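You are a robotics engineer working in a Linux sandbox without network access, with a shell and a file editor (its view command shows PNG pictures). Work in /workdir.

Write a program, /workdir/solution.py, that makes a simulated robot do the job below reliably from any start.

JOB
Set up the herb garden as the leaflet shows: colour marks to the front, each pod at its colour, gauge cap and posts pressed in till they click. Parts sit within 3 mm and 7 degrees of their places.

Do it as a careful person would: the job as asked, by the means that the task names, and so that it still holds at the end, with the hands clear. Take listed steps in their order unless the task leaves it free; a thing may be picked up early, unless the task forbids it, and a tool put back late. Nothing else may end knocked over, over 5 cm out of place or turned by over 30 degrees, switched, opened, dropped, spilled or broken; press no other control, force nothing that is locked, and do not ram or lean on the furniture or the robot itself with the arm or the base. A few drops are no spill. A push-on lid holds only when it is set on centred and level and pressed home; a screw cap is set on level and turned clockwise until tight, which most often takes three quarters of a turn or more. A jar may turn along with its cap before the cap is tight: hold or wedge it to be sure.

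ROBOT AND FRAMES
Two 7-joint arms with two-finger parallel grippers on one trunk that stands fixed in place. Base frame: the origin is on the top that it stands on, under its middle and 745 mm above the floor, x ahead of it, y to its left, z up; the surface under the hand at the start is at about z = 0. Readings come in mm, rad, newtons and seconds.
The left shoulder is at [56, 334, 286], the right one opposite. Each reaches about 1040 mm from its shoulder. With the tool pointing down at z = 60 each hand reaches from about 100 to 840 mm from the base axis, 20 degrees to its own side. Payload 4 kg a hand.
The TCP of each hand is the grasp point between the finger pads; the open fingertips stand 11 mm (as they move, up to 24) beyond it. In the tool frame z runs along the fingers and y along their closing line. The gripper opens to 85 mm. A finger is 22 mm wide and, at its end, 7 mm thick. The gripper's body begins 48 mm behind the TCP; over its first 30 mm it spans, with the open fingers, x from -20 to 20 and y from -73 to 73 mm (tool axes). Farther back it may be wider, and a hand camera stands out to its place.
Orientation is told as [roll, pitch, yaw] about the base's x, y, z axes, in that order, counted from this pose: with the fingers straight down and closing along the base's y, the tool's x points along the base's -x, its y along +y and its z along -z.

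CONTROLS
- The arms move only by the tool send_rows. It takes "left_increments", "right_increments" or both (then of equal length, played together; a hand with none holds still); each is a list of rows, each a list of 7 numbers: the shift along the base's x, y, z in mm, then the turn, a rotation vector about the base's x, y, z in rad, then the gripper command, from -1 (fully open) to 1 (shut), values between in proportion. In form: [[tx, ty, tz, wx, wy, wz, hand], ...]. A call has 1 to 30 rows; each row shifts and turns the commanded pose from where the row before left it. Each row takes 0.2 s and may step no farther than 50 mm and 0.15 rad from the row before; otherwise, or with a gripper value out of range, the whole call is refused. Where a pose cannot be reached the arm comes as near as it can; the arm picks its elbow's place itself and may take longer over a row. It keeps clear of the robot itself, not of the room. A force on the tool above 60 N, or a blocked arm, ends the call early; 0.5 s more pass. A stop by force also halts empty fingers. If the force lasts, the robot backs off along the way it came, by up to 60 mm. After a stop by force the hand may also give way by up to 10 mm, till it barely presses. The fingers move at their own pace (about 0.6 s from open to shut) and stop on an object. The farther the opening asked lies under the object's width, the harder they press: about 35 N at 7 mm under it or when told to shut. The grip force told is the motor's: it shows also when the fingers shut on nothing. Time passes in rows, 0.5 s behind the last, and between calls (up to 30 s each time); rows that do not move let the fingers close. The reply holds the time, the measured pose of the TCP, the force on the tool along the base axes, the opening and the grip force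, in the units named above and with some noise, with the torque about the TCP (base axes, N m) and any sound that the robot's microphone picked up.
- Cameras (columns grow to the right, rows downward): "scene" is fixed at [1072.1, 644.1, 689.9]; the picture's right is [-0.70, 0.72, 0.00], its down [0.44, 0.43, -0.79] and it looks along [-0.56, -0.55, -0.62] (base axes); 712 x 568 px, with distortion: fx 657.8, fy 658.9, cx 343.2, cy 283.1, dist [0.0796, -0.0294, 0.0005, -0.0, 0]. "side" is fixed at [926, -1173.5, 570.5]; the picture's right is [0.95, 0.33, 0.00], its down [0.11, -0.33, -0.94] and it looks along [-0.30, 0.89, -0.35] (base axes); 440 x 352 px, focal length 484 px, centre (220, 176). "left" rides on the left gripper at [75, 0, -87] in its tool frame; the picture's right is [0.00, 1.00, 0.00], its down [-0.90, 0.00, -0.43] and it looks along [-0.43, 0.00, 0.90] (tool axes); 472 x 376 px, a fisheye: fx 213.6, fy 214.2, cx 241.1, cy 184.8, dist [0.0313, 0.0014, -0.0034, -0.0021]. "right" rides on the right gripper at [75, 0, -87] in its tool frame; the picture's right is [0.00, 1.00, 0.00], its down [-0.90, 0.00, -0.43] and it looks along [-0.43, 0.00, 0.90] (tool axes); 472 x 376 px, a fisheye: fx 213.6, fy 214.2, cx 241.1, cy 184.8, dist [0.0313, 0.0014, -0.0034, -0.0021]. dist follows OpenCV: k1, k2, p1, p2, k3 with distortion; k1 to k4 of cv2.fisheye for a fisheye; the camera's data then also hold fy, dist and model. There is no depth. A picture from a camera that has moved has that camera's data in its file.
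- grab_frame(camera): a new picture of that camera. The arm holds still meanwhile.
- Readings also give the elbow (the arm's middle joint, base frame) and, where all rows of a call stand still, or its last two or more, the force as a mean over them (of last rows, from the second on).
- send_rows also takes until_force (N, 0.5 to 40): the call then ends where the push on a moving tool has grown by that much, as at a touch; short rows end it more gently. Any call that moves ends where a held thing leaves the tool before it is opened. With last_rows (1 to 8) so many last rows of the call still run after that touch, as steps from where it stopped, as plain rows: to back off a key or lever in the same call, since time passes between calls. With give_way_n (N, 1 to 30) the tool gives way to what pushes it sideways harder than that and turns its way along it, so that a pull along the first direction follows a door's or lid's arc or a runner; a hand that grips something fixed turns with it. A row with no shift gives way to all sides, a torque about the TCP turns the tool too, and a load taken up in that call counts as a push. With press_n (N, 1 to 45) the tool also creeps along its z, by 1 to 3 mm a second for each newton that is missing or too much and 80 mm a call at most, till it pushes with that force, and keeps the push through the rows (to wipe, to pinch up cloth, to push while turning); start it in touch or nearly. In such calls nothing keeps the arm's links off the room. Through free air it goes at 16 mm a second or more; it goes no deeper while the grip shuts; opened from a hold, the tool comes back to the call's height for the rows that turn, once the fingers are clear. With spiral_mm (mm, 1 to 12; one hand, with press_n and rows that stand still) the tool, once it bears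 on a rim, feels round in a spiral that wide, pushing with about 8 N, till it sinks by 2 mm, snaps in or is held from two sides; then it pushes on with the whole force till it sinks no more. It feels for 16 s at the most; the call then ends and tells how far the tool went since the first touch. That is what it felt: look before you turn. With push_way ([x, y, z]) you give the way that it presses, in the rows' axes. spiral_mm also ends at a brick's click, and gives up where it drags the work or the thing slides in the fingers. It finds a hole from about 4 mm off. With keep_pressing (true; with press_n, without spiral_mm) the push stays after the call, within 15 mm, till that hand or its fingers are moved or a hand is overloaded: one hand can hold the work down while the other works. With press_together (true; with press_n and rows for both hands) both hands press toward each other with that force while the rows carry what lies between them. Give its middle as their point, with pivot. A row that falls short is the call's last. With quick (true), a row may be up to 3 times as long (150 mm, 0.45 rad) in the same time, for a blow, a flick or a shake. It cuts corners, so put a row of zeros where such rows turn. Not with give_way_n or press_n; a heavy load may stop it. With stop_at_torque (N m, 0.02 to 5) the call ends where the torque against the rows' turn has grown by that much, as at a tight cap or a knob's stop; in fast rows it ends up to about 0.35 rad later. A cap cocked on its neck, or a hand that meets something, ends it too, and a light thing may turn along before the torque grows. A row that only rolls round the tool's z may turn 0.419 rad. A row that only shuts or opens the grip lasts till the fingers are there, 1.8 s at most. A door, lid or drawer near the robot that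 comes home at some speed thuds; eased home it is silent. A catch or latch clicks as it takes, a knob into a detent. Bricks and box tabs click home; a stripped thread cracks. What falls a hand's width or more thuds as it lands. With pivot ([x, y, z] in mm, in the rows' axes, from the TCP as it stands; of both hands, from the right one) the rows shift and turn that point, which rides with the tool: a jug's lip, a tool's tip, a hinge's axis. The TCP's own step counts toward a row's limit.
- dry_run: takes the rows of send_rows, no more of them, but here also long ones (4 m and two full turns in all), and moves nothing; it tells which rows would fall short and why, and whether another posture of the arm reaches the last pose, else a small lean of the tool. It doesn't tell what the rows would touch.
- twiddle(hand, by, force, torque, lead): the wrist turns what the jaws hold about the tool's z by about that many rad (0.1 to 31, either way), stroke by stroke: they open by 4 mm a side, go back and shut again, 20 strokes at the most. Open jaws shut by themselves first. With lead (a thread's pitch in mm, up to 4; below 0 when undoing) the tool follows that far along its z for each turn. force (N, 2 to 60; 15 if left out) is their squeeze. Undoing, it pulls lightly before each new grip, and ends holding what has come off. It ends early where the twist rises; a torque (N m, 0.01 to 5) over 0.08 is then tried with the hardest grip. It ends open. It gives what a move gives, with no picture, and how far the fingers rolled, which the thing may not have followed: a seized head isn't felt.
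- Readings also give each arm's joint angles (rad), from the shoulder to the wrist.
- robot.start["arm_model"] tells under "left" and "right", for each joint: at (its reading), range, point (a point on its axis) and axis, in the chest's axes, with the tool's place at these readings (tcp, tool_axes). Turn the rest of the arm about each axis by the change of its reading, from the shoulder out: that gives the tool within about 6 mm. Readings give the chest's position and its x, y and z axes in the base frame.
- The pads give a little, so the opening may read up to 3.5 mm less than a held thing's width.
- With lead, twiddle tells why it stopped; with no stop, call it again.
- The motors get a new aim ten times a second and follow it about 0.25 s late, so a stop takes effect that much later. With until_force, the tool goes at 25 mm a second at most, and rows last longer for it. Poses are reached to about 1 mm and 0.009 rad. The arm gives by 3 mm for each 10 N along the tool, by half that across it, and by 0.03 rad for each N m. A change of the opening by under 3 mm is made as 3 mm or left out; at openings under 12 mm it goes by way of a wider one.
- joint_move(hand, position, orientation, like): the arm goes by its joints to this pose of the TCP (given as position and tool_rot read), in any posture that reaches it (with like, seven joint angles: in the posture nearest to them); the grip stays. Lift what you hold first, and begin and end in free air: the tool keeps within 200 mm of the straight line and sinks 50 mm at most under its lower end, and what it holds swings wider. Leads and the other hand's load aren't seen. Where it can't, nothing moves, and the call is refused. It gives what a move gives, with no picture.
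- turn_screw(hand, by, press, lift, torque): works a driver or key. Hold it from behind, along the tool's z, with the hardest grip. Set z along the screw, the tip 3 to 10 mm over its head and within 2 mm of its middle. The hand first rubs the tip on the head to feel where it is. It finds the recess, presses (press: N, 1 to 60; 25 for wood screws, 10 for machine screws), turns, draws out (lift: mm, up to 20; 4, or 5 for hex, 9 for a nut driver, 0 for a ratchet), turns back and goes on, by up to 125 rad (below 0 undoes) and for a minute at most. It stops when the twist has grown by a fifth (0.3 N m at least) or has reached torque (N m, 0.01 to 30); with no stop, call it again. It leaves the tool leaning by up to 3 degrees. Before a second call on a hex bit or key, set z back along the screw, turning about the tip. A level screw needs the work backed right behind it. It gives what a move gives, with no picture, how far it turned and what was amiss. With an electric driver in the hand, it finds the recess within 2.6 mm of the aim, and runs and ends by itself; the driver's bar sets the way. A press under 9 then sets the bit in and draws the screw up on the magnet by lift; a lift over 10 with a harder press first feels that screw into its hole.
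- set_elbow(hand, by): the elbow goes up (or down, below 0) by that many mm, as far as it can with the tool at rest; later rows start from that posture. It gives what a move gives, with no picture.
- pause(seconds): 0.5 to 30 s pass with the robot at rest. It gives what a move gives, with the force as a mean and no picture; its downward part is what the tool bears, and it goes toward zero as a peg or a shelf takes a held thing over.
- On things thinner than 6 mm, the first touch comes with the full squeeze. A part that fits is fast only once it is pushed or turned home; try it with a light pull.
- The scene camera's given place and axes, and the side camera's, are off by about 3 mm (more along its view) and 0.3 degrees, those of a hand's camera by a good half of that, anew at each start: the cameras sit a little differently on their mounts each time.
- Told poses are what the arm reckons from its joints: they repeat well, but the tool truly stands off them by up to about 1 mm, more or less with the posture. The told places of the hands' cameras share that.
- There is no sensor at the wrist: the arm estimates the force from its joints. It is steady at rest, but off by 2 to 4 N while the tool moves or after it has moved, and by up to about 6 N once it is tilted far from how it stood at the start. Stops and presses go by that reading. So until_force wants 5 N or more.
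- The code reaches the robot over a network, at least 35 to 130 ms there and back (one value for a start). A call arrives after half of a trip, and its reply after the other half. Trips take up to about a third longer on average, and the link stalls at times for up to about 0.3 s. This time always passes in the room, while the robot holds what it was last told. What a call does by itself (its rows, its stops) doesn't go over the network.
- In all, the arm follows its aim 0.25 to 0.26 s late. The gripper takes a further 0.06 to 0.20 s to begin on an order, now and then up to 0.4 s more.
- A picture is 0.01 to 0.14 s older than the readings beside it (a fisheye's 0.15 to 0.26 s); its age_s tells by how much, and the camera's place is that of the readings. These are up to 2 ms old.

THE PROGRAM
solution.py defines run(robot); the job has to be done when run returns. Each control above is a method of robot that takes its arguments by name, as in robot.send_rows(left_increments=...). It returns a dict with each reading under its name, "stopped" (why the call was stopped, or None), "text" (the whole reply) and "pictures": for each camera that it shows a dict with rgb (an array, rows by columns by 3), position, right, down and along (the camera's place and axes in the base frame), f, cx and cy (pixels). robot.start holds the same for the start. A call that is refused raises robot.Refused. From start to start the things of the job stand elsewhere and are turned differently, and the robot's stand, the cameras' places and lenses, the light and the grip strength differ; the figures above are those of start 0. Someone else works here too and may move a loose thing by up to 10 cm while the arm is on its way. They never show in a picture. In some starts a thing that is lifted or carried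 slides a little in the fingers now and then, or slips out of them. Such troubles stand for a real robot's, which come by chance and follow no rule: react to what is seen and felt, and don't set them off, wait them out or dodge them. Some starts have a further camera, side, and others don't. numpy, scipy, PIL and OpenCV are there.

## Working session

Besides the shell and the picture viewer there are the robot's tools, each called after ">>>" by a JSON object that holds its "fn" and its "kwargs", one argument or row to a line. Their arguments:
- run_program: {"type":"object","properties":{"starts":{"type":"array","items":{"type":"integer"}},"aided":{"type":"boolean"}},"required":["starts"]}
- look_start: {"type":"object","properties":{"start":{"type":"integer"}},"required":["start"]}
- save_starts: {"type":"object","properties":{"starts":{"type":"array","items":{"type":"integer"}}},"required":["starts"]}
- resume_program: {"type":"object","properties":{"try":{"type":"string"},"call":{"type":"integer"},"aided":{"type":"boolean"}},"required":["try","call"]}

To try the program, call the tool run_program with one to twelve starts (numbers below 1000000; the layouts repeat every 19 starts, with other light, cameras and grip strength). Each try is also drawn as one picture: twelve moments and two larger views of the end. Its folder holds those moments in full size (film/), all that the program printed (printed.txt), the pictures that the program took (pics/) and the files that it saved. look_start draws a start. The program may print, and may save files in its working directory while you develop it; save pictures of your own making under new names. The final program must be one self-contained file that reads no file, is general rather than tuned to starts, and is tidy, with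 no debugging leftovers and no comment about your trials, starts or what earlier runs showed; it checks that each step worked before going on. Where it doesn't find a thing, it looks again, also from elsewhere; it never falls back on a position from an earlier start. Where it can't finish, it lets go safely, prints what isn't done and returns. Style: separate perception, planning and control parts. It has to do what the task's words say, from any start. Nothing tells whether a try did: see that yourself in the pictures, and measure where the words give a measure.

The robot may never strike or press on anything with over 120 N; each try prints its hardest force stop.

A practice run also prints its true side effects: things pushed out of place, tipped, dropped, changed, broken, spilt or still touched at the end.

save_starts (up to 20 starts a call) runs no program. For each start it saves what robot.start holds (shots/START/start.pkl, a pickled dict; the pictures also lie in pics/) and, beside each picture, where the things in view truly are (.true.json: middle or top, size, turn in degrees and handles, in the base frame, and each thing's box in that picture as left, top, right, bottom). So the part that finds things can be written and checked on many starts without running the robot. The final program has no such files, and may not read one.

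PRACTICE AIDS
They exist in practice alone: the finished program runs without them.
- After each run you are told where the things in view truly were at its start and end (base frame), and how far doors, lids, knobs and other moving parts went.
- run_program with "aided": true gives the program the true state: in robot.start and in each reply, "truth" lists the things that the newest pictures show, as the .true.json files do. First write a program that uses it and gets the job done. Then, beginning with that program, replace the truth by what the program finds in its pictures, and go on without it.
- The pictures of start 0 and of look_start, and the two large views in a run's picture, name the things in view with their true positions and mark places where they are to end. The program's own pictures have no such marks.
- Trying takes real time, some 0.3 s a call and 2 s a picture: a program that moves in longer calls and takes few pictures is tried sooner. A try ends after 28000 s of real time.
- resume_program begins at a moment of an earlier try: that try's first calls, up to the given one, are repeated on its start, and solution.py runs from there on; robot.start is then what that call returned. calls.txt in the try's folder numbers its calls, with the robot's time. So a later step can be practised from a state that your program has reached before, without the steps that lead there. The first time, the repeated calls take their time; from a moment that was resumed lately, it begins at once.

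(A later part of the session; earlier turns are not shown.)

```bash
cd /workdir && cat src/60_plan.py
```

```text
# ---------------------------------------------------------------------------
# Planning: reach, clearance and routes
# ---------------------------------------------------------------------------

MAX_STRETCH = 718.0     # from the shoulder to the wrist
MIN_STRETCH = 290.0
MAX_TWIST = 2.5         # of the hand, counted from where its camera is on the side away from the shoulder
FAR = 40.0              # gaps wider than this are all alike
ROUTE_GAP = 20.0


def tool_rotation(heading, pitch=0.0):
    """Fingers down, turned about the vertical; a pitch above 0 points them toward the camera's side."""
    return turn(UP * heading) @ turn([0, pitch, 0]) @ FINGERS_DOWN


class Linkage:
    """The build of one arm, as far as planning needs it. Its methods take one pose or a stack of them."""

    def __init__(self, start, name):
        model = start["arm_model"][name]
        chest = make_pose(start["chest position"], np.array(start["chest axes"], float).T)
        self.shoulder = transform(chest, model["point"][1])
        self.twist_sign = -np.sign(np.dot(model["axis"][6], model["tool_axes"][2]))

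    def span(self, poses):
        return poses[..., :3, 3] - WRIST_LENGTH * poses[..., :3, 2] - self.shoulder

    def stretch(self, poses):
        return np.linalg.norm(self.span(poses), axis=-1)

    def reaches(self, poses):
        return (self.stretch(poses) < MAX_STRETCH) & (self.stretch(poses) > MIN_STRETCH)

    def bearing(self, poses):
        span = self.span(poses)
        return np.arctan2(span[..., 1], span[..., 0])

    def twist(self, poses, near=0.0):
        heading = np.arctan2(-poses[..., 0, 1], poses[..., 1, 1])
        return near + wrap(heading - self.bearing(poses) - np.pi - near)

    def heading(self, poses, near=0.0):
        """The tool's turn about the vertical, on the branch that the last joint can follow."""
        return self.bearing(poses) + np.pi + self.twist(poses, near)

    def links(self, poses):
        """Points along the upper arm and the forearm, with the elbow raised."""
        span, stretch = self.span(poses), np.minimum(self.stretch(poses), MAX_STRETCH)[..., None]
        ahead = unit(span)
        along = (UPPER_ARM ** 2 - FOREARM ** 2 + stretch ** 2) / (2 * stretch)
        rise = 0.85 * np.sqrt(np.maximum(UPPER_ARM ** 2 - along ** 2, 0))
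        elbow = along * ahead + rise * unit(UP - ahead * ahead[..., 2:])
        points = [elbow * share for share in np.linspace(0.2, 1, 9)]
        points += [elbow + (span - elbow) * share for share in np.linspace(0.2, 1, 5)]
        return self.shoulder + np.stack(points, -2)

    def line(self, first, last, shares, near=0.0):
        """Poses on the straight way between two poses; `near` is about the twist at the first."""
        headings = self.heading(first, near), self.heading(last)
        leans = [turn(-UP * heading) @ pose[:3, :3] for heading, pose in zip(headings, (first, last))]
        shares = np.asarray(shares, float)[:, None]
        poses = np.tile(np.eye(4), (len(shares), 1, 1))
        poses[:, :3, :3] = (turn(UP * (headings[0] + (headings[1] - headings[0]) * shares))
                            @ turn(turn_between(*leans) * shares) @ leans[0])
        poses[:, :3, 3] = first[:3, 3] + (last - first)[:3, 3] * shares
        return poses

    def steps(self, first, last, shift, angle, near=0.0):
        """How many steps of the given size the way takes."""
        poses = self.line(first, last, (0, 0.1), near)
        return 10 * max(np.linalg.norm((poses[1] - poses[0])[:3, 3]) / shift, np.linalg.norm(turn_between(*poses)) / angle)


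def ball_centres(poses, balls):
    return balls[:, :3] @ np.swapaxes(poses[..., :3, :3], -1, -2) + poses[..., None, :3, 3]


def gaps_to(centres, radii, bodies):
    """For each set of balls, the narrowest gap to the table and to each of the bodies (last axis)."""
    radii = np.broadcast_to(radii, centres.shape[:-1])
    gaps = [(centres[..., 2] - radii - TRAY_FLOOR).min(-1)]
    for body in bodies:
        near = np.linalg.norm(centres - body.middle, axis=-1) < body.shape.radius + radii + FAR
        gap = np.full(near.shape, FAR)
        gap[near] = body.distance(centres[near]) - radii[near]
        gaps.append(gap.min(-1))
    return np.minimum(np.stack(gaps, -1), FAR)


def hand_gaps(poses, balls, bodies):
    return gaps_to(ball_centres(poses, balls), balls[:, 3], bodies)


def link_gap(linkage, poses, bodies):
    tall = [body for body in bodies if body.middle[2] > 80]
    return gaps_to(linkage.links(poses), LINK_RADIUS, tall).min(-1)


def with_load(balls, shape, local):
    """The hand's balls together with points all over the box round a held shape."""
    extents = zip(shape.vertices.min(0), shape.vertices.max(0))
    points = lattice(*(np.linspace(low, high, int((high - low) / 26) + 2) for low, high in extents))
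    return np.vstack([balls, np.c_[transform(local, points), np.zeros(len(points))]])


def plan_route(linkage, start, goal, balls, bodies, near=0.0):
    """The shortest clear way: straight, or up, across (if need be, round) and down. None if there is none."""
    def clear(first, last, margin):
        count = int(linkage.steps(first, last, 18, 0.15, near if first is not bend else 0.0)) + 2
        poses = linkage.line(first, last, np.linspace(0, 1, count), near if first is not bend else 0.0)
        return (linkage.reaches(poses[1:]).all() and hand_gaps(poses, balls, bodies).min() >= margin
                and link_gap(linkage, poses[1:], bodies).min() > 0)

    def raised(pose):
        poses = np.array([shifted(pose, UP * rise) for rise in np.arange(0, 330, 22)])
        return poses[(hand_gaps(poses, balls, bodies).min(-1) >= ROUTE_GAP) & (linkage.stretch(poses) < MAX_STRETCH + 8)]

    bend = None
    if clear(start, goal, max(min(ROUTE_GAP, hand_gaps(np.array([start, goal]), balls, bodies).min() - 1), 8)):
        return [goal]
    sideways = unit(np.cross(UP, (goal - start)[:3, 3]))
    options = [(first, last, aside) for first in raised(start) for last in raised(goal)
               for aside in (0, -90, 90, -180, 180)]
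    options.sort(key=lambda o: o[0][2, 3] + o[1][2, 3] + 0.5 * abs(o[0][2, 3] - o[1][2, 3]) + 2 * abs(o[2]))
    for first, last, aside in options[:400]:
        bend = shifted(linkage.line(first, last, [0.5], near)[0], sideways * aside) if aside else None
        corners = [first, last] if bend is None else [first, bend, last]
        if all(clear(a, b, ROUTE_GAP - 2) for a, b in zip(corners, corners[1:])):
            return corners + [goal]
    return None


def plan_vantages(linkage, current, eye_in_tool, target, height, bodies, twist=None):
    """Clear poses of an open hand whose camera has the target well in view from `height`, the best first."""
    bearing = np.arctan2(*(target - linkage.shoulder)[1::-1])
    inward = -np.array([np.cos(bearing), np.sin(bearing), 0])
    wanted = np.clip(linkage.twist(current), -1.0, 1.0) if twist is None else twist
    poses, costs = [], []
    for change, back, rise, pitch in lattice((0, -0.4, 0.4, -0.9, 0.9), np.arange(0, 200, 30), (0, 40, 90), (0, 0.3)):
        rotation = tool_rotation(bearing + np.pi + wanted + change, pitch)
        sight = rotation @ [-0.17, 0, 1]
        poses.append(make_pose(target + sight * (height + rise) / sight[2] + inward * back - rotation @ eye_in_tool, rotation))
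        costs.append(back + rise + 80 * abs(change) + 150 * pitch)
    poses = np.array(poses)
    usable = (linkage.stretch(poses) < MAX_STRETCH - 10) & linkage.reaches(poses)
    usable &= np.abs(linkage.twist(poses)) < MAX_TWIST
    usable[usable] = hand_gaps(poses[usable], hand_balls(FULL_OPENING), bodies).min(-1) > ROUTE_GAP + 5
    usable[usable] = link_gap(linkage, poses[usable], bodies) > 5
    return list(poses[usable][np.argsort(np.array(costs)[usable])])


def plan_overlooks(linkage, grasp, eye_in_tool, part, bodies):
    """Poses, turned like the grasp, from which the camera looks down on the part from close by."""
    aside = (transform(grasp, eye_in_tool) - part.middle) * [1, 1, 0]
    poses = np.array([shifted(grasp, UP * rise - aside * share) for rise in (70, 100, 130, 170, 210, 250)
                      for share in (0.9, 0.5, 0.0)])
    usable = linkage.reaches(poses) & (hand_gaps(poses, hand_balls(FULL_OPENING), bodies).min(-1) > ROUTE_GAP)
    return list(poses[usable])


def plan_parking(linkage, current, busy, bodies):
    """A pose for an idle hand that keeps well away from the points `busy`; None if it is so already."""
    def distance(pose):
        own = np.vstack([ball_centres(pose, hand_balls(FULL_OPENING))[::3], linkage.links(pose)[6:]])
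        return np.linalg.norm(own[:, None] - busy, axis=2).min()

    if distance(current) > 170:
        return None
    outward = np.sign(linkage.shoulder[1])
    poses = [make_pose(linkage.shoulder + [380 * np.cos(bearing), 380 * np.sin(bearing), 80], tool_rotation(bearing + np.pi))
             for bearing in outward * np.arange(0.2, 1.5, 0.2)]
    poses = [pose for pose in poses if hand_gaps(pose, hand_balls(FULL_OPENING), bodies).min() > ROUTE_GAP]
    return max(poses, key=lambda pose: min(distance(pose), 260))


# ---------------------------------------------------------------------------
# Planning: grasps
# ---------------------------------------------------------------------------

SPINS = np.arange(24) * np.pi / 12
PITCHES = (0.0, 0.2, -0.2, 0.4, -0.4, 0.6, -0.6)
APPROACH_ROOM = 14.0    # the jaws come to a part this much wider than it is
RELEASE_ROOM = 9.0


def grip_frame(shape, spin, pitch):
    """The tool's pose in the frame of the part that it holds."""
    rotation = tool_rotation(spin, pitch)
    bite = min((shape.height - shape.grip_height) / 2, 16.0)
    height = shape.grip_height + bite * np.cos(pitch) + PAD_HALF_WIDTH * abs(np.sin(pitch))
    return make_pose(UP * height - rotation[:, 2] * (tip_depth(shape.width) - bite), rotation)


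def between_jaws(shape, seen, planned):
    """A part's pose in the tool frame once the pads have centred it and squared it to themselves."""
    if not shape.round:
        return make_pose([seen[0, 3], planned[1, 3], seen[2, 3]], seen[:3, :3])
    axis = unit(seen[:3, 2] * [1, 0, 1])
    return make_pose(seen[:3, 3] * [1, 0, 1], turn(np.cross(seen[:3, 2], axis)) @ seen[:3, :3])


def work_costs(linkage, poses, lift, opening, bodies):
    """How awkward it is to work at each pose and to rise from it by `lift`; infinite where it cannot be done."""
    lifted = poses.copy()
    lifted[:, 2, 3] += lift
    stretch, twist = np.maximum(linkage.stretch(poses), linkage.stretch(lifted)), np.abs(linkage.twist(poses))
    usable = linkage.reaches(poses) & linkage.reaches(lifted) & (twist < MAX_TWIST) & (poses[:, 2, 2] < -0.45)
    gaps = hand_gaps(poses[usable], hand_balls(opening), bodies)
    arm_gap = link_gap(linkage, poses[usable], bodies)
    costs = np.full(len(poses), np.inf)
    costs[usable] = np.where((gaps.min(1) > 0.5) & (arm_gap > 0),
                             4 * np.exp(-gaps / 5).sum(1) + 2 * np.exp(-arm_gap / 10), np.inf)
    return costs + 1.5 * ramp(stretch, 670, MAX_STRETCH) + ramp(twist, 1.6, MAX_TWIST)


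def like_poses(shape, pose):
    """The poses in which the shape looks as it does in this one."""
    turns = SPINS if shape.round else SPINS[::12] if shape is LAMP else SPINS[:1]
    return np.array([pose @ level_pose(0, 0, 0, angle) for angle in turns])


def plan_setting(linkage, current, shape, grip, goal, entry, bodies):
    """The best way round for a part held with this grip to come to its goal; None if there is none."""
    goals = like_poses(shape, goal)
    costs = work_costs(linkage, goals @ grip, entry + 40, shape.width + RELEASE_ROOM, bodies)
    costs += 0.15 * np.abs(linkage.twist(goals @ grip) - linkage.twist(current))
    return goals[np.argmin(costs)] if np.isfinite(costs.min()) else None


@dataclass
class Transfer:
    """One way to bring a part to its goal: the tool's pose in the part's frame and the part's pose at the goal."""
    hand: str
    grip: np.ndarray
    goal: np.ndarray
    cost: float


def plan_transfers(linkages, part, goal, entry, bodies):
    """Ways to take the part and to set it down at the goal, the best first."""
    shape, goals, transfers = part.shape, like_poses(part.shape, goal), []
    spins = SPINS[::12] if shape is LAMP else SPINS
    for (hand, linkage), pitch in product(linkages.items(), PITCHES):
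        grips = np.array([grip_frame(shape, spin, pitch) for spin in spins])
        picks, places = part.pose @ grips, goals[None] @ grips[:, None]
        pick_costs = work_costs(linkage, picks, 75, min(shape.width + APPROACH_ROOM, FULL_OPENING), bodies)
        if shape.round:
            costs = work_costs(linkage, places[0], entry + 40, shape.width + RELEASE_ROOM, bodies)
            place_costs = np.array([np.roll(costs, -index) for index in range(len(spins))])
        else:
            place_costs = work_costs(linkage, places.reshape(-1, 4, 4), entry + 40, shape.width + RELEASE_ROOM,
                                     bodies).reshape(len(spins), -1)
        costs = pick_costs[:, None] + place_costs + 4 * abs(pitch)
        costs += 0.15 * np.abs(linkage.twist(places) - linkage.twist(picks)[:, None])
        if shape is DECK:
            costs += np.cos(spins)[:, None] ** 2
        transfers += [Transfer(hand, grips[i], goals[j], costs[i, j]) for i, j in enumerate(costs.argmin(1))
                      if np.isfinite(costs[i, j])]
    return sorted(transfers, key=lambda transfer: transfer.cost)


def plan_withdrawal(linkage, current, least, balls, bodies):
    """How far a hand has to rise, by `least` or more, to be clear of everything."""
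    rises = least + np.arange(0, 200, 8.0)
    poses = np.array([shifted(current, UP * rise) for rise in rises])
    enough = (hand_gaps(poses, balls, bodies).min(-1) > 12) | (linkage.stretch(poses) > MAX_STRETCH)
    return rises[np.argmax(enough)]
```

```bash
cd /workdir && cat src/70_control.py
```

```text
# ---------------------------------------------------------------------------
# Control
# ---------------------------------------------------------------------------

ROWS_PER_CALL = 30
TOUCH_FORCE = 8.0
MAX_PUSH = 54.0


class Setback(Exception):
    """A step did not go as planned; it may be tried again after a new look."""


class Link:
    """The robot's controls, with a record of what its microphone has picked up."""

    def __init__(self, robot):
        self.robot, self.start, self.heard = robot, robot.start, []

    def call(self, control, **arguments):
        try:
            reply = getattr(self.robot, control)(**arguments)
        except self.robot.Refused as refusal:
            raise Setback(f"{control} was refused: {refusal}") from refusal
        if reply.get("heard"):
            self.heard.append(str(reply["heard"]))
        return reply

    def snaps(self):
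        return sum("snap" in sound or "click" in sound for sound in self.heard)


class Arm:
    """One arm with its gripper. `pose` is the measured pose of the TCP and `aim` the commanded one."""

    def __init__(self, link, name):
        self.link, self.name = link, name
        self.linkage = Linkage(link.start, name)
        self.read(link.start)
        self.aim, self.asked = self.pose, FULL_OPENING

    def read(self, reply):
        rotation = Rotation.from_euler("xyz", reply[self.name + "_tool_rot"]).as_matrix() @ FINGERS_DOWN
        self.pose = make_pose(reply[self.name + "_position"], rotation)
        self.opening = reply[self.name + "_opening"]
        self.force = np.array(reply.get(self.name + "_mean force", reply[self.name + "_wrist_force"]), float)
        self.twist = self.linkage.twist_sign * reply[self.name + "_joint angles"][6]

    def grips(self, width):
        """Whether something of about that width keeps the jaws from shutting as far as asked."""
        return max(self.asked + 0.9, width - 4) < self.opening < width + 3

    def rows(self, poses):
        grip = float(np.clip(1 - 2 * self.asked / FULL_OPENING, -1, 1))
        return [[*map(float, (last - first)[:3, 3]), *map(float, turn_between(first, last)), grip]
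                for first, last in zip([self.aim, *poses], poses)]

    def send(self, poses, **options):
        """Plays one row for each pose; gives the last reply."""
        for index in range(0, len(poses), ROWS_PER_CALL):
            part = list(poses[index:index + ROWS_PER_CALL])
            reply = self.link.call("send_rows", **{self.name + "_increments": self.rows(part)}, **options)
            self.read(reply)
            if reply["stopped"] or "press_n" in options:
                self.aim = make_pose(self.pose[:3, 3], self.aim[:3, :3])
                break
            self.aim = part[-1]
        return reply

    def way(self, corners, shift, angle):
        """Poses from the aim through the corners, gentle at both ends of each leg."""
        poses, first, near = [], self.aim, self.twist
        for last in corners:
            count = int(np.ceil(self.linkage.steps(first, last, shift, angle, near)))
            sizes = np.r_[0.5, np.ones(max(count - 1, 0)), 0.5]
            poses += list(self.linkage.line(first, last, np.cumsum(sizes) / sizes.sum(), near))
            first, near = last, self.linkage.twist(last, near if count < 3 else 0.0)
        return poses

    def resync(self):
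        if np.linalg.norm((self.aim - self.pose)[:3, 3]) > 2.5:
            self.aim = make_pose(self.pose[:3, 3], self.aim[:3, :3])
        if np.linalg.norm(turn_between(self.aim, self.pose)) > 0.016:
            self.aim = make_pose(self.aim[:3, 3], self.pose[:3, :3])

    def can_follow(self, corners):
        poses = self.way(corners, 400, 0.8)
        return "fall short" not in self.link.call("dry_run", **{self.name + "_increments": self.rows(poses)})["text"]

    def travel(self, corners, shift=45.0, angle=0.14):
        self.resync()
        poses = self.way(corners, shift, angle)
        reply = self.send(poses + poses[-1:])
        if reply["stopped"]:
            raise Setback(f"the {self.name} arm was stopped on its way")
        if np.linalg.norm((self.pose - corners[-1])[:3, 3]) > 6 or np.linalg.norm(turn_between(self.pose, corners[-1])) > 0.05:
            self.aim = self.pose
            raise Setback(f"the {self.name} arm fell short")

    def shift(self, offset, step=15.0, **options):
        count = int(np.linalg.norm(offset) / step) + 1
        return self.send([shifted(self.aim, offset * (index + 1) / count) for index in range(count)], **options)

    def lower(self, depth, force=TOUCH_FORCE):
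        """Goes down by `depth` or till it touches; tells whether it touched."""
        return bool(self.shift(-UP * depth, 5.0, until_force=force)["stopped"])

    def wiggle(self, force, width):
        """Feels round for the way in while it pushes down."""
        self.send([self.aim] * 3, press_n=force, push_way=[0, 0, -1], spiral_mm=width)

    def press_till_snap(self):
        """Pushes down harder and harder till something snaps, and eases off; tells whether it did."""
        start, snaps, level = self.aim, self.link.snaps(), self.pose[2, 3]
        for _ in range(12):
            if self.link.snaps() > snaps or self.force[2] > MAX_PUSH - 3 or self.pose[2, 3] < level - 10:
                break
            if self.shift(-UP * np.clip(0.3 * (MAX_PUSH - self.force[2]), 2, 7), 3.0)["stopped"]:
                break
        self.shift(UP * (start[2, 3] - self.aim[2, 3] + 3), 8.0)
        return self.link.snaps() > snaps

    def set_opening(self, opening):
        self.asked = min(opening, FULL_OPENING)
        return self.send([self.aim])

    def settle(self, goal, probes, tolerance, tries=5):
        """Corrects the aim till the probes (points in the tool frame) are where the goal puts them."""
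        for attempt in range(tries + 1):
            misses = transform(goal, probes) - transform(self.pose, probes)
            miss = np.linalg.norm(misses[:, :2], axis=1).max()
            if miss < tolerance * (1 + 0.15 * attempt) or attempt == tries:
                return miss
            rotation = turn_between(self.pose, goal)
            spread = np.linalg.norm((misses - misses.mean(0))[:, :2], axis=1).max()
            if np.linalg.norm(rotation) < 0.012:
                rotation = rotation * UP * (spread > tolerance / 2)
            lever = transform(self.pose, probes).mean(0) - self.pose[:3, 3]
            offset = (misses.mean(0) - np.cross(rotation, lever)) * (1.0 if miss > 2 else 0.7)
            target = make_pose(self.aim[:3, 3] + offset, turn(rotation) @ self.aim[:3, :3])
            self.send(self.way([target], 15, 0.08))


class Cameras:
    """Takes pictures, with the robot masked out and the mounts as far as they are calibrated."""

    def __init__(self, link, arms):
        self.link, self.arms = link, arms
        pictures = link.start["pictures"]
        self.fixed = [name for name in pictures if name not in arms]
        self.mounts = {name: np.eye(4) for name in pictures}
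        self.in_tool = {name: inverse(arm.pose) @ told_pose(pictures[name]) for name, arm in arms.items()}
        self.woods = {}
        self.first_views = [self.view(name, picture) for name, picture in pictures.items()]

    def view(self, name, picture):
        view = View(picture, self.mounts[name])
        for arm in self.arms.values():
            if arm.name == name:
                arm.pose = view.told @ inverse(self.in_tool[name])
                for block in hand_blocks(arm.opening):
                    view.hide(transform(arm.pose, block))
            else:
                balls = hand_balls(arm.opening)
                view.hide_balls(ball_centres(arm.pose, balls), balls[:, 3])
        if name not in self.woods:
            self.woods[name] = wood_colour(view, np.mean([arm.pose[:3, 3] for arm in self.arms.values()], 0))
        view.wood = self.woods[name]
        return view

    def take(self, name):
        return self.view(name, self.link.call("grab_frame", camera=name)["pictures"][name])
```

```bash
cd /workdir && cat src/80_job.py
```

```text
# ---------------------------------------------------------------------------
# The job
# ---------------------------------------------------------------------------

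@dataclass
class Seat:
    """A part's place in the tank's frame."""
    name: str
    x: float
    z: float
    entry: float            # from this far above its place the part may meet what it goes into
    play: float             # it is aimed to within this
    slack: float            # it is in when it stops no farther than this above its place
    clicks: bool = False
    part: Body = None       # once one has been set there


def leaflet_steps(colours):
    return ([Seat("deck", 0, LEDGE_HEIGHT, 8, 0.5, 2), Seat("float", 0, 6, 80, 0.7, 5), Seat("cap", 0, 70, 30, 0.5, 5, True)]
            + [Seat("basket", x, 38, 32, 1.0, 4) for x in HOLE_XS]
            + [Seat(colour + " pod", x, 41, 43, 1.0, 4) for x, colour in zip(HOLE_XS, colours)]
            + [Seat("dome", x, 70, 24, 0.6, 6) for x in HOLE_XS]
            + [Seat("post", x, 51.5, 19, 0.5, 6, True) for x in POST_XS] + [Seat("lamp", 0, 215, 12, 0.5, 3)])


ATTEMPTS = 6
SURVEY_HEIGHT = 370.0
FOUR_LOOKS = ((30, -70), (30, 70), (-130, 110), (-130, -110))
TWO_LOOKS = ((20, -60), (-20, 60))
UNSEEN = Body("unseen", Shape([Box(900, 1700, 0, 185)], round=False), level_pose(550, 0, 0))


class Job:
    def __init__(self, robot):
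        self.link = Link(robot)
        self.arms = {name: Arm(self.link, name) for name in ("left", "right")}
        self.cameras = Cameras(self.link, self.arms)
        self.scene = Scene()
        self.calibrated = set()
        self.searching = True   # then unknown things may stand anywhere
        self.held = self.taken_from = None
        self.suspect = None     # where something was last found amiss
        self.seats, self.doubts = [], []

    # -- moving

    def obstacles(self, *but):
        return self.scene.bodies(self.held, *but) + [UNSEEN] * self.searching

    def balls(self, arm):
        if self.held and self.held.parent is arm:
            return with_load(hand_balls(arm.opening), self.held.shape, self.held.local)
        return np.vstack([hand_balls(opening) for opening in {round(arm.opening), round(arm.asked)}])

    def go(self, arm, goals):
        """Takes the hand to the first of the goals that it has a clear way to."""
        for goal in goals[:6]:
            route = plan_route(arm.linkage, arm.pose, goal, self.balls(arm), self.obstacles(), arm.twist)
            if route is None:
                continue
            if np.linalg.norm((goal - arm.pose)[:3, 3]) > 120:
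                self.make_room(arm, route)
                if not arm.can_follow(route):
                    continue
            return arm.travel(route)
        raise Setback(f"the {arm.name} arm has no clear way")

    def make_room(self, arm, route):
        idle = next(other for other in self.arms.values() if other is not arm)
        poses = np.array(arm.way(route, 80, 0.5))
        busy = np.concatenate([ball_centres(poses, self.balls(arm)[::5]), arm.linkage.links(poses)[:, 6:]], 1)
        self.park(idle, busy.reshape(-1, 3))

    def park(self, arm, busy):
        parking = plan_parking(arm.linkage, arm.pose, busy, self.obstacles())
        if parking is not None and np.linalg.norm((parking - arm.pose)[:3, 3]) > 10:
            arm.travel(plan_route(arm.linkage, arm.pose, parking, self.balls(arm), self.obstacles(), arm.twist) or [parking])

    def withdraw(self, arm, least=0.0):
        """Raises the hand straight up till it is clear, even if it opens fully."""
        balls = np.vstack([self.balls(arm), hand_balls(FULL_OPENING)])
        arm.resync()
        rise = plan_withdrawal(arm.linkage, arm.pose, least, balls, self.scene.bodies(self.held))
        if rise > 0:
            arm.shift(UP * rise)

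    # -- looking

    def nearest_arm(self, point):
        return min(self.arms.values(), key=lambda arm: np.linalg.norm((arm.linkage.shoulder - point)[:2]))

    def look_at(self, arm, target, height=SURVEY_HEIGHT, twist=None):
        eye = self.cameras.in_tool[arm.name][:3, 3]
        if not (self.held and self.held.parent is arm):
            arm.asked = FULL_OPENING
        self.go(arm, plan_vantages(arm.linkage, arm.pose, eye, target, height, self.obstacles(), twist))
        return self.cameras.take(arm.name)

    def calibrate(self, arm):
        target = self.scene.tank.pose[:3, 3]
        twists = np.array([-1.7, 0.0, 1.7]) * (1 if arm.twist < 0 else -1)
        views = [self.look_at(arm, target, 310, twist) for twist in twists]
        mount = self.scene.calibrate(views)
        if mount is None:
            raise Setback("the tank is not where it was")
        self.cameras.mounts[arm.name] = mount
        self.calibrated.add(arm.name)
        return views

    def survey(self, spot, offsets=FOUR_LOOKS):
        """Looks at a spot from several sides, checks the parts known there and adds the missing ones."""
        arm = self.nearest_arm(spot)
        if arm.name not in self.calibrated:
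            self.calibrate(arm)
        ahead = unit((spot - arm.linkage.shoulder) * [1, 1, 0])
        views = [self.look_at(arm, spot * [1, 1, 0] + along * ahead + across * np.cross(UP, ahead), twist=0.0)
                 for along, across in offsets]
        views += [self.cameras.take(name) for name in self.cameras.fixed[:1]]
        self.scene.confirm(views)
        self.scene.search(views, around(spot, 270))
        return views

    def sweep(self):
        """Surveys all round the tank till no part is missing."""
        middle = self.scene.tank.pose[:3, 3]
        spots = lattice((250, 560), (-600, -300, 0, 300, 600), (0,))
        for spot in sorted(spots, key=lambda spot: abs(np.linalg.norm(spot - middle) - 320)):
            if self.scene.missing():
                self.survey(spot)

    def find_tank(self):
        """Makes sure of the tank's place: near where it was if it is known, else wherever it is."""
        scene, cameras = self.scene, self.cameras
        if scene.tank is None:
            views = cameras.first_views
            for y in (0, -300, 300):
                if scene.find_tank(views):
                    return
                views = [self.look_at(self.nearest_arm([480, y, 0]), np.array([480, y, 0])), cameras.take(cameras.fixed[0])]
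            if not scene.find_tank(views):
                raise Setback("the tank is not to be seen")
            return
        middle = scene.tank.pose[:3, 3]
        arm = self.nearest_arm(middle)
        if self.held and self.held.parent is arm:
            arm = next(other for other in self.arms.values() if other is not arm)
        views = [self.look_at(arm, middle), cameras.take(cameras.fixed[0])]
        if not scene.track_garden(views) and not (scene.find_tank(views, around(middle, 320)) and scene.track_garden(views)):
            raise Setback("the tank is not to be seen")

    def prepare(self):
        """Finds the tank, its front, the kit and the order of the colours."""
        scene, cameras = self.scene, self.cameras
        scene.find_leaflet(cameras.first_views)
        if scene.tank is None:
            self.find_tank()
        middle = scene.tank.pose[:3, 3]
        views = self.calibrate(self.nearest_arm(middle))
        for name in cameras.fixed:
            views.append(cameras.take(name))
            cameras.mounts[name] = scene.calibrate_fixed(views[-1])
        masked = [view.without(scene.bodies()) for view in views]
        pods = [pose[:3, 3] for colour in POD_COLOURS for _, pose in scan(masked, pod_pattern(colour), TRAY_FLOOR, count=1)]
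        for _, pose in scan(masked, DECK_PATTERN, 12, turning=True, count=1):
            views += self.survey(pose[:3, 3], TWO_LOOKS)
        if pods:
            views += self.survey(np.median(pods, 0))
        self.sweep()
        for spot in transform(scene.tank.pose, lattice((0,), (-210, 210), (0,))):
            if scene.find_front(views)[0] < 0.02:
                views.append(self.look_at(self.nearest_arm(spot), spot, 280))
        front, back = scene.find_front(views)
        if front - back < 0.03:
            raise Setback("the tank's front is not to be seen")
        decks = [body for body in scene.loose if body.shape is DECK]
        if not decks:
            raise Setback("the deck is not to be seen")
        colours = scene.mark_colours(decks[0], views)
        self.seats, self.searching = leaflet_steps(colours), False

    # -- taking and setting down

    def goal(self, seat):
        return self.scene.tank.pose @ level_pose(seat.x, 0, seat.z)

    def choose(self, seat):
        linkages = {name: arm.linkage for name, arm in self.arms.items()}
        options = []
        for part in self.scene.loose:
            if part.name == seat.name:
                transfers = plan_transfers(linkages, part, self.goal(seat), seat.entry, self.obstacles(part))
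                options += [(part, transfer) for transfer in transfers[:10]]
        for part, transfer in sorted(options, key=lambda option: option[1].cost + 0.5 * (option[1].hand not in self.calibrated)):
            balls = with_load(hand_balls(part.shape.width), part.shape, inverse(transfer.grip))
            hover = shifted(transfer.goal @ transfer.grip, UP * (seat.entry + 8))
            if plan_route(linkages[transfer.hand], part.pose @ transfer.grip, hover, balls, self.obstacles(part)):
                return part, transfer
        raise Setback(f"there is no way to bring a {seat.name}")

    def sight(self, arm, part, views):
        views.append(self.cameras.take(arm.name))
        if not self.scene.refine(part, views):
            self.scene.loose.remove(part)
            raise Setback(f"the {part.name} is not where it was")

    def pick(self, arm, part, grip):
        shape, views, self.suspect = part.shape, [], part.middle
        arm.asked = FULL_OPENING
        self.go(arm, plan_overlooks(arm.linkage, part.pose @ grip, self.cameras.in_tool[arm.name][:3, 3], part, self.obstacles()))
        self.sight(arm, part, views)
        rise = shape.height - shape.grip_height + 18
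        arm.asked = min(shape.width + APPROACH_ROOM, FULL_OPENING)
        self.go(arm, [shifted(part.pose @ grip, UP * rise)])
        self.sight(arm, part, views)
        grasp = (levelled(part.pose, part.pose[2, 3]) if shape.round else part.pose) @ grip
        arm.settle(shifted(grasp, UP * rise), [[0, 0, 0]], 1.5, 1)
        if arm.lower(arm.pose[2, 3] - grasp[2, 3]):
            raise Setback(f"the fingers met something beside the {part.name}")
        arm.settle(grasp, [[0, 0, 0]], 1.8, 1)
        arm.set_opening(shape.width - shape.squeeze)
        if not arm.grips(shape.width):
            arm.set_opening(shape.width + APPROACH_ROOM)
            raise Setback(f"the fingers missed the {part.name}")
        self.held, self.taken_from = part, part.pose
        part.attach(arm)
        part.local = between_jaws(shape, part.local, inverse(grip))
        arm.shift(UP * 25, 9)
        self.check_hold()

    def check_hold(self):
        if not self.held.parent.grips(self.held.shape.width):
            raise Setback(f"the {self.held.name} slipped out of the fingers")

    def release(self, parent=None):
        part, arm, self.held = self.held, self.held.parent, None
        arm.set_opening(part.shape.width + RELEASE_ROOM)
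        part.attach(parent)
        self.withdraw(arm, part.shape.height - part.shape.grip_height + 22)

    def place(self, seat):
        scene, part, arm = self.scene, self.held, self.held.parent
        shape, tank = part.shape, scene.tank
        goal = plan_setting(arm.linkage, arm.pose, shape, inverse(part.local), self.goal(seat), seat.entry, self.obstacles())
        if goal is None:
            self.put_back()
            raise Setback(f"the {part.name} cannot be set down as it is held")
        goal, self.suspect = inverse(tank.pose) @ goal, None

        def tool_above(rise):
            return shifted(tank.pose @ goal @ inverse(part.local), UP * rise)

        def height():
            return (inverse(tank.pose) @ part.pose)[2, 3] - seat.z

        tops = [body.local[2, 3] + body.shape.height for body in scene.installed if abs(body.local[0, 3] - seat.x) < 160]
        hovers = [tool_above(max([seat.entry + 8] + [top + 14 - seat.z for top in tops])), tool_above(seat.entry + 8)]
        if shape is LAMP:
            hovers = [shifted(hovers[0], tank.pose[:3, 1] * aside) for aside in (-120, 120, -90, 90)]
        self.go(arm, hovers)
        self.check_hold()
        view = self.cameras.take(arm.name)
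        self.cameras.take(self.cameras.fixed[0])
        scene.track_held(part, view, arm.pose)
        if not scene.track_garden([view], seat.x):
            raise Setback("the tank is not where it was")
        if shape is LAMP:
            self.go(arm, [tool_above(seat.entry + 8)])
        ends = [[0, 0, 0]] if shape.round else [[-140, 0, 0], [140, 0, 0]]
        arm.settle(tool_above(seat.entry + 4), transform(part.local, ends), seat.play)
        self.check_hold()
        arm.lower(height() + 2 + 3 * seat.clicks, 5.0 if shape is DOME else TOUCH_FORCE)
        if height() > seat.slack:
            arm.wiggle(10, 4)
        self.check_hold()
        if height() > seat.slack:
            raise Setback(f"the {part.name} does not go in")
        self.release(tank)
        part.local, seat.part = goal, part
        scene.loose.remove(part)
        scene.installed.append(part)
        if shape is DECK:
            tank.shape = GARDEN
        return arm

    def put_back(self):
        part, arm = self.held, self.held.parent
        goal = plan_setting(arm.linkage, arm.pose, part.shape, inverse(part.local), self.taken_from, 20, self.obstacles())
        tool = (self.taken_from if goal is None else goal) @ inverse(part.local)
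        self.go(arm, [shifted(tool, UP * 25)])
        arm.settle(shifted(tool, UP * 22), [part.local[:3, 3]], 0.7)
        arm.lower(28)
        self.release()

    def click(self, arm, seat):
        """Presses on the part's top with the shut fingers; tells whether it snapped home."""
        rotation, top = arm.aim[:3, :3], transform(seat.part.pose, UP * seat.part.shape.height)
        arm.set_opening(0)
        arm.settle(make_pose(top + UP * 7 - rotation[:, 2] * tip_depth(0), rotation), [UP * tip_depth(0)], 1.0, 2)
        arm.lower(12)
        snapped = arm.press_till_snap()
        self.withdraw(arm, 25)
        return snapped

    def verify(self, arm, seat):
        views = [self.cameras.take(arm.name)]
        self.scene.track_garden(views, seat.x)
        if not self.scene.seated(seat.part, views):
            self.doubts.append(f"the {seat.name} is not plainly seen at its place")

    def install(self, seat):
        if seat.part is not None:
            return
        if self.held is None:
            part, transfer = self.choose(seat)
            arm = self.arms[transfer.hand]
            if arm.name not in self.calibrated:
                self.calibrate(arm)
            self.pick(arm, part, transfer.grip)
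        snaps = self.link.snaps()
        arm = self.place(seat)
        self.verify(arm, seat)
        if seat.clicks and self.link.snaps() == snaps and not any(self.click(arm, seat) for _ in range(2)):
            self.doubts.append(f"no click was heard from the {seat.name}")

    # -- going on after setbacks

    def recover(self):
        """Frees the hands and looks again at whatever may have changed."""
        if self.held and not self.held.parent.grips(self.held.shape.width):
            self.suspect = self.held.middle
            self.scene.loose.remove(self.held)
            self.held = None
        for arm in self.arms.values():
            self.withdraw(arm)
        self.searching = True
        try:
            self.find_tank()
            if self.seats and self.held is None:
                if self.suspect is not None:
                    self.survey(self.suspect)
                self.sweep()
        finally:
            self.searching = not self.seats

    def persist(self, step, *arguments):
        """Tries a step till it works, with a new look after each setback; tells whether it did."""
        for attempt in range(ATTEMPTS):
            try:
                if attempt:
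                    self.recover()
                step(*arguments)
                return True
            except Setback as setback:
                print(f"Setback: {setback}.")
        return False

    def work(self):
        return (self.seats or self.persist(self.prepare)) and all(self.persist(self.install, seat) for seat in self.seats)

    def finish(self):
        """Puts down what is held and takes both hands away from the garden."""
        try:
            if self.held and self.held.parent.grips(self.held.shape.width):
                self.put_back()
            for arm in self.arms.values():
                self.withdraw(arm)
                if self.scene.tank:
                    self.park(arm, transform(self.scene.tank.pose, lattice((-150, 0, 150), (0,), (70, 230))))
        except Setback as setback:
            print(f"Setback while leaving: {setback}.")


def run(robot):
    job = Job(robot)
    done = job.work()
    job.finish()
    for doubt in job.doubts:
        print(f"Not sure: {doubt}.")
    undone = [seat.name for seat in job.seats if seat.part is None] if job.seats else ["everything"]
    print("The herb garden is set up." if done else "Not done: " + ", ".join(undone) + ".")
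```

```bash
cd /workdir && cat dev/wrap.py dev/load.py dev/build.sh dev/ed.py dev/blk.sh dev/t7.py dev/t8.py dev/t9.py
```

```text
# ---- development wrapper (never part of the final program)
import pickle, time, json, os, traceback, builtins
np.set_printoptions(precision=2, suppress=True, linewidth=220)
_cfg = json.load(open('/workdir/dev/cfg.json')) if os.path.exists('/workdir/dev/cfg.json') else {}
_G = {'calls': 0, 'pics': 0, 'job': None, 'truth': None, 't': 0, 'step': -1, 'odd': {}}
def _log(*a):
    with open('log.txt', 'a') as f: builtins.print(*a, file=f)
def print(*a):
    _log('!!', *a); builtins.print(f"t{_G['t']}", *a)
def _p(P):
    return f"{P[:3,3].round(1)} yaw {np.degrees(yaw_of(P)):.2f} tilt {(P[:2,2]*1000).round()}"
def _rel(P):
    j = _G['job']; return _p(inverse(j.scene.tank.pose) @ P)
class _Robot:
    def __init__(s, r): s._r = r; s.Refused = r.Refused; s.start = r.start
    def __getattr__(s, n):
        f = getattr(s._r, n)
        def call(**k):
            r = f(**k); _G['calls'] += 1
            if r.get('truth'): _G['truth'] = r['truth']
            _G['t'] = r.get('time_s', _G['t'])
            if n == 'send_rows':
                h = 'left' if 'left_increments' in k else 'right'; rows = np.array(k[h + '_increments']); o = {a: b for a, b in k.items() if 'increments' not in a and a != 'push_way'}
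                extra = {a: b for a, b in r.items() if not a.startswith(('left_', 'right_', 'chest', 'stopped', 'left joints', 'right joints')) and a not in ('text', 'pictures', 'time_s', 'truth')}
                st = r['stopped']; st = '' if not st else 'TOUCH' if 'as much as was asked' in st else 'STOP ' + st
                _log(f"   #{_G['calls']} t{_G['t']} {h[0]} n{len(rows)} d{rows[:,:3].sum(0).round(1)} w{(rows[:,3:6].sum(0)*1000).round()} {o or ''} -> {r[h+'_position']} F{np.round(r.get(h+'_mean force', r[h+'_wrist_force']),1)} o{r[h+'_opening']}/{r[h+'_grip_force']} {st} {extra or ''}")
            elif n == 'dry_run':
                if 'short' in r['text']: _log('   dry', r['text'][:200])
            elif n == 'grab_frame':
                if 'heard' in r: _log('   heard in picture call', r['heard'])
            else: _log(f"   #{_G['calls']}", n, k, r['text'][:300])
            return r
        return call
def _wrap(cls, name, after=None, before=None):
    if name not in cls.__dict__: return
    f = cls.__dict__[name]; static = isinstance(f, staticmethod); f = f.__func__ if static else f
    def g(*a, **k):
        try: before and before(*a, **k)
        except Exception: _log('wrapper:', traceback.format_exc()[-200:])
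        r = f(*a, **k)
        if after:
            try: after(r, *a, **k)
            except Exception: _log('wrapper:', traceback.format_exc()[-200:])
        return r
    setattr(cls, name, staticmethod(g) if static else g)
_fit_shape = fit_shape
def fit_shape(*a, **k):
    _G['fit'] = r = _fit_shape(*a, **k); return r
_slide = slide_to_edges
def slide_to_edges(*a, **k):
    r = _slide(*a, **k); _G['edge'] = r[0]; return r
def _f(): f = _G['fit']; return f"{f.support:.2f}/{f.weakest:.2f}/{f.count}"
def _bodies(j): return [(b.name, next(n for n, v in globals().items() if v is b.shape), b.pose, b is j.held) for b in j.scene.bodies()]
_NAMES = {'herb garden tank': 'tank', 'planting deck': 'deck', 'grow lamp': 'lamp', 'level float': 'float', 'pod basket': 'basket', 'pod dome': 'dome',
          'basil pod': 'green pod', 'chive pod': 'purple pod', 'dill pod': 'yellow pod', 'chilli pod': 'red pod'}
def _compare(j):
    for t in _G['truth'] or []:
        n = _NAMES.get(t['name'], t['name']); bs = [b for b in j.scene.bodies() if b.name == n]
        if not j.seats: continue
        b = min(bs, key=lambda b: np.linalg.norm(b.middle - t['centre']), default=None)
        d = np.array([99, 99, 99.]) if b is None else np.array(t['centre']) - b.middle
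        if b is not None and b is j.held:
            _log(f"    true held - belief, tool axes {(d @ b.parent.pose[:3,:3]).round(1)} tilt {t['tilt']} vs {np.degrees(lean_of(b.pose)):.1f}" + (' SLID' if np.linalg.norm(d) > 3.2 or abs(t['tilt'] - np.degrees(lean_of(b.pose))) > 2.5 else ''))
        elif np.linalg.norm(d) > 6 or abs(t['tilt'] - np.degrees(lean_of(b.pose))) > 5:
            key = (n, tuple(np.round(np.array(t['centre']) / 6)), round(t['tilt'] / 5))
            if key not in _G['odd']: _G['odd'][key] = 1; _log('    ODD', n, t['centre'], 'yaw', t['yaw'], 'tilt', t['tilt'], 'true - belief', d.round())
def _take(v, cams, name):
    _G['pics'] += 1; j = _G['job']; v.tag = _G['pics']
    d = dict(v.__dict__); d['_maps'] = {}; d['image'] = v.image.astype(np.float16)
    pickle.dump({'view': d, 'name': name, 'bodies': _bodies(j), 'truth': _G['truth'], 'tools': {h: (a.pose, a.opening) for h, a in j.arms.items()}}, open(f'v{v.tag:03d}.pkl', 'wb'))
    _log(f"  pic {v.tag} {name} #{_G['calls']}"); _compare(j)
_wrap(Cameras, 'take', _take)
def _save(r, job, *a):
    _G['step'] += 1
    rb = job.link.robot; job.link.robot = None; fv = job.cameras.first_views; job.cameras.first_views = []; st = job.link.start; job.link.start = None
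    class P(pickle.Pickler):
        def persistent_id(s, o):
            if isinstance(o, Shape): return ('S', next(n for n, v in globals().items() if v is o))
            if isinstance(o, type) and o.__name__ in globals() and globals()[o.__name__] is o and o.__module__ == Job.__module__: return ('C', o.__name__)
    P(open(f"state{_G['step']:02d}.pkl", 'wb')).dump((job, _G['step'], _G['calls']))
    job.link.robot = rb; job.cameras.first_views = fv; job.link.start = st
    _log(f" saved state {_G['step']} at call {_G['calls']}")
def _restore(path, robot):
    class U(pickle.Unpickler):
        def persistent_load(s, i): return globals()[i[1]]
    job, step, calls = U(open(path, 'rb')).load()
    job.link.robot, job.link.start = robot, robot.start; _G.update(job=job, step=step, calls=calls)
    if job.seats:
        new = leaflet_steps([s.name.split()[0] for s in job.seats[7:11]])
        for n, o in zip(new, job.seats): n.part = o.part
        job.seats = new[:_cfg.get('until')]
    return job
_wrap(Job, '__init__', before=lambda j, r: _G.update(job=j))
_inst = Job.install
def _install(j, seat):
    if seat.part is not None and _cfg.get('state') and not _G.get('going'): return
    _G['going'] = True
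    _log(f"== {seat.name} {seat.x} t{_G['t']} cpu {time.process_time():.0f}"); _inst(j, seat); _save(None, j)
Job.install = _install
_wrap(Job, 'recover', None, lambda j: (_log(f"== recover t{_G['t']}"), _save(None, j)))
def _prepared(r, j):
    _log('tank', _p(j.scene.tank.pose), 'missing', j.scene.missing(), [s.name for s in j.seats[7:11]])
    for b in j.scene.loose: _log('  ', b.name, _p(b.pose))
    _save(r, j)
_wrap(Job, 'prepare', _prepared)
_wrap(Scene, 'search', lambda r, s, *a, **k: _log(' search, missing then', s.missing()))
_wrap(Scene, 'find_front', lambda r, s, *a, **k: _log(' front', r))
_wrap(Scene, 'find_tank', lambda r, s, *a, **k: _log(' find_tank', r, s.tank and _p(s.tank.pose)))
_wrap(Scene, 'calibrate', lambda r, s, v: _log(' calib', _f(), None if r is None else (r[:3, 3].round(2), (Rotation.from_matrix(r[:3, :3]).as_rotvec() * 1000).round(1)), 'tank', _p(s.tank.pose)))
_wrap(Scene, 'refine', lambda r, s, part, views: _log('  refine', r, part.name, f"edge {_G['edge']:.2f}", _p(part.pose)))
_wrap(Scene, 'seated', lambda r, s, part, views: _log('  seated', r, f"edge {_G['edge']:.2f}", _f(), _rel(_G['fit'].pose)))
_wrap(Scene, 'track_garden', lambda r, s, *a, **k: _log('  garden', r, _f(), _p(_G['fit'].pose)))
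_wrap(Scene, 'track_held', lambda r, part, view, tool: _log('  held', r, _f(), 'moved', (inverse(tool) @ part.pose - _G['loc'])[:3, 3].round(1), (turn_between(_G['loc'], inverse(tool) @ part.pose) * 1000).round()), lambda part, view, tool: _G.update(loc=inverse(tool) @ part.pose))
_wrap(Job, 'choose', lambda r, j, seat: _log(' choose', r[0].name, r[0].pose[:3, 3].round(), r[1].hand, f'pitch {np.arcsin(np.hypot(*r[1].grip[:2,2])):.1f} cost {r[1].cost:.1f}'))
def _heldrel(r, *a, **k):
    j = _G['job']
    if j.held is not None and np.linalg.norm((j.held.pose - j.scene.tank.pose)[:2, 3]) < 170: _log('    part in tank frame', _rel(j.held.pose), '' if r is None else round(float(r), 2))
for _n in ('lower', 'wiggle', 'settle'): _wrap(Arm, _n, _heldrel)
_run = run
def run(robot):
    robot = _Robot(robot)
    try:
        if _cfg.get('state'):
            job = _restore(_cfg['state'], robot)
            if _cfg.get('recover'): job.recover()
            print(bool(job.work()), job.doubts); job.finish()
        else: _run(robot)
    except Exception:
        _log(traceback.format_exc()); print(traceback.format_exc()[-200:])
    _log(f"end t{_G['t']} cpu {time.process_time():.0f}")
import sys,pickle,glob,time,json
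for f in sorted(glob.glob('/workdir/src/[0-9]*.py')): exec(compile(open(f).read(),f,'exec'))
np.set_printoptions(precision=2,suppress=True,linewidth=200)
def overlay(shape,pose,v,size=360,others=(),pad=6):
    o=Outline(shape,pose,v,others)
    if len(o.pixels)==0: return np.zeros((size,size,3),np.uint8)
    gap,w=o.match(1.5)
    lo,hi=o.pixels.min(0)-pad,o.pixels.max(0)+pad; c=(lo+hi)/2; s=size/(hi-lo).max()
    A=np.array([[s,0,size/2-s*c[0]],[0,s,size/2-s*c[1]]])
    im=cv2.warpAffine((255*(v.image[...,::-1].clip(0,255)/255)**0.7*(0.6+0.4*v.free[...,None])).astype(np.uint8),A,(size,size),flags=cv2.INTER_CUBIC)
    for p,g,ww in zip(o.pixels,gap,w):
        q=(p*s+A[:,2]); cv2.circle(im,(int(q[0]*16),int(q[1]*16)),16,(0,255,0) if abs(g)<.7 and ww>.15 else (0,0,255),-1,cv2.LINE_AA,4)
    return im
def sheet(ims,cols,name='/workdir/tmp/a.png'):
    ims=list(ims)
    while len(ims)%cols: ims.append(ims[0]*0)
    cv2.imwrite(name,np.vstack([np.hstack(ims[i:i+cols]) for i in range(0,len(ims),cols)]))
def shot(i):
    s = pickle.load(open(f'/workdir/shots/{i}/start.pkl', 'rb')); d = {}
    for c in s['pictures']:
        for o in json.load(open(f'/workdir/shots/{i}/pics/000_{c}.true.json'))['things']: d[(o['name'], tuple(o['centre']))] = o
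    return s, list(d.values())
def revive(d):
    v=View.__new__(View); v.__dict__.update(d); v._maps={}; return v
def views(run):
    o=pickle.load(open(glob.glob(f'/workdir/runs/{run}/views.pkl')[0],'rb'))
    return {k:([revive(d) for d in vs] if k not in('truth','calhand') else vs) for k,vs in o.items()}
def pic(v,size=(472,376)):
    return cv2.resize((255*(v.image[...,::-1].clip(0,255)/255)**0.8*(0.55+0.45*v.free[...,None])+np.array([60,0,0])*(1-v.free[...,None])).clip(0,255).astype(np.uint8),size,interpolation=cv2.INTER_AREA)
def V(run,i):
    o=pickle.load(open(glob.glob(f'/workdir/runs/{run}/v{i:03d}.pkl')[0],'rb')); v=revive(o['view']); v.image=v.image.astype(np.float32)
    v.bodies=[Body(n,globals()[s],p) for n,s,p,h in o['bodies']]; v.held=next((b for b,x in zip(v.bodies,o['bodies']) if x[3]),None); v.truth=o['truth']; v.tools=o['tools']; v.name=o['name']
    return v
#!/bin/bash
# usage: build.sh [dev files...]
cd /workdir; cat src/[0-9]*.py "$@" > solution.py; python -c "import ast;ast.parse(open('solution.py').read())" && wc -l solution.py
def sub(f,a,b,n=1):
    p='/workdir/src/'+f if not f.startswith('/') else f; s=open(p).read()
    assert s.count(a)>=1,('not found',f,a[:60]); assert n==0 or s.count(a)==n,('count',s.count(a),f,a[:60])
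    open(p,'w').write(s.replace(a,b))
def cut(f,a,b,new):
    p='/workdir/src/'+f; s=open(p).read(); i=s.index(a); j=s.index(b,i+1) if b else len(s)
    open(p,'w').write(s[:i]+new+s[j:])
#!/bin/bash
# blk.sh run pattern [nth]: print the block of the log
awk -v p="$2" -v n="${3:-1}" '/^==/{on=0} $0 ~ "^== " p {c++; if(c==n) on=1} on' /workdir/runs/$1/log.txt | sed -E 's/  +/ /g; s/\[ /[/g; s/w\[-?0\. -?0\. -?0\.\] ?//; s/until_force/uf/' | cut -c1-${W:-150}
exec(open('dev/load.py').read())
import re
def helds(run):
    out=[]
    for blk in open(f'runs/{run}/log.txt').read().split('== ')[1:]:
        for n in re.findall(r'pic (\d+) \w+ #\d+\n(?:    .*\n)*  held',blk): out.append(int(n))
    return out
if __name__=='__main__':
  for run in sys.argv[1:]:
    for n in helds(run):
        v=V(run,n); b=v.held; tool=v.tools[v.name][0]; pose=squared(b.pose)
        fr=make_pose(transform(tool,UP*14),tool[:3,:3])
        f0=fit_shape(b.shape,pose,[v],(.01,1.5,.01,.003,.0001,1e-6),(),fr,reaches=(3,2,1.5))
        f=fit_shape(b.shape,f0.pose,[v],(2,.5,3,.003,.03,1e-6 if b.shape.round else .02),(),fr,reaches=(6,4,3,2,1.5))
        d=inverse(fr)@f.pose@inverse(pose)@fr
        t=[t for t in v.truth if np.linalg.norm(np.array(t['centre'])-b.middle)<8 and abs(t['size'][2]-b.shape.height)<2]
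        print(run[-2:],n,b.name[-6:].ljust(6),f'{f0.support:.2f}->{f.support:.2f}',d[:3,3].round(1),'tilt',round(1000*Rotation.from_matrix(d[:3,:3]).as_rotvec()[1]),'true',((np.array(t[0]['centre'])-b.middle)@tool[:3,:3]).round(1) if t else '')
exec(open('dev/load.py').read())
def zoom(v,shape,pose,size=480,pad=10,gamma=.55,every=2):
    o=Outline(shape,pose,v); lo,hi=o.pixels.min(0)-pad,o.pixels.max(0)+pad; c=(lo+hi)/2; s=size/(hi-lo).max(); A=np.array([[s,0,size/2-s*c[0]],[0,s,size/2-s*c[1]]])
    im=cv2.warpAffine(v.image[...,::-1],A,(size,size),flags=cv2.INTER_CUBIC); im=(255*(im.clip(0,255)/np.percentile(im,98)).clip(0,1)**gamma).astype(np.uint8)
    for q in o.pixels[::every]*s+A[:,2]: cv2.circle(im,(int(q[0]),int(q[1])),1,(0,0,255),-1)
    return im
if __name__=='__main__':
  ims=[]
  for run,n in (('008_start0',34),('008_start0',39),('009_start1',27),('008_start0',29),('008_start0',89),('009_start1',71)):
    v=V(run,n); ims.append(zoom(v,v.held.shape,v.held.pose))
  sheet(ims,3)
exec(open('dev/t7.py').read().split("if __name__")[0])
rng=np.random.default_rng(0); res={}
t0=time.time()
for run in sys.argv[1:]:
    for n in helds(run):
        if run=='009_start2' and 83<n<95: continue
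        v=V(run,n); b=v.held; tool=v.tools[v.name][0]; b.pose=p0=squared(b.pose); pads=tool@level_pose(0,0,14)
        ok=Scene.track_held(b,v,tool); ref=b.pose; d=inverse(pads)@ref@inverse(p0)@pads
        if not ok or np.linalg.norm(d[[0,2],3])>1.5 or abs(d[0,2])>.02: print(run,n,b.name,ok,d[:3,3].round(1),round(d[0,2],3))
        for k in range(4):
            tilt=rng.normal()*min(.08,7/b.shape.radius)*(k%2); b.pose=pads@make_pose([rng.normal()*2.5,0,-rng.normal()*3-3],turn([0,tilt,0]))@inverse(pads)@ref
            ok=Scene.track_held(b,v,tool); e=(b.pose-ref)[:3,3]
            res.setdefault(b.name.split()[-1],[]).append((np.hypot(*e[:2]),abs(e[2]),abs((inverse(ref)@b.pose)[:2,2]).max()*100,ok))
for k,r in res.items():
    r=np.array(r); print(k,len(r),'lateral',np.percentile(r[:,0],[50,80,95]).round(1),'z',np.percentile(r[:,1],[50,80,95]).round(1),'tilt%',np.percentile(r[:,2],[50,80,95]).round(1),'ok',r[:,3].mean().round(2))
print(time.time()-t0)
```

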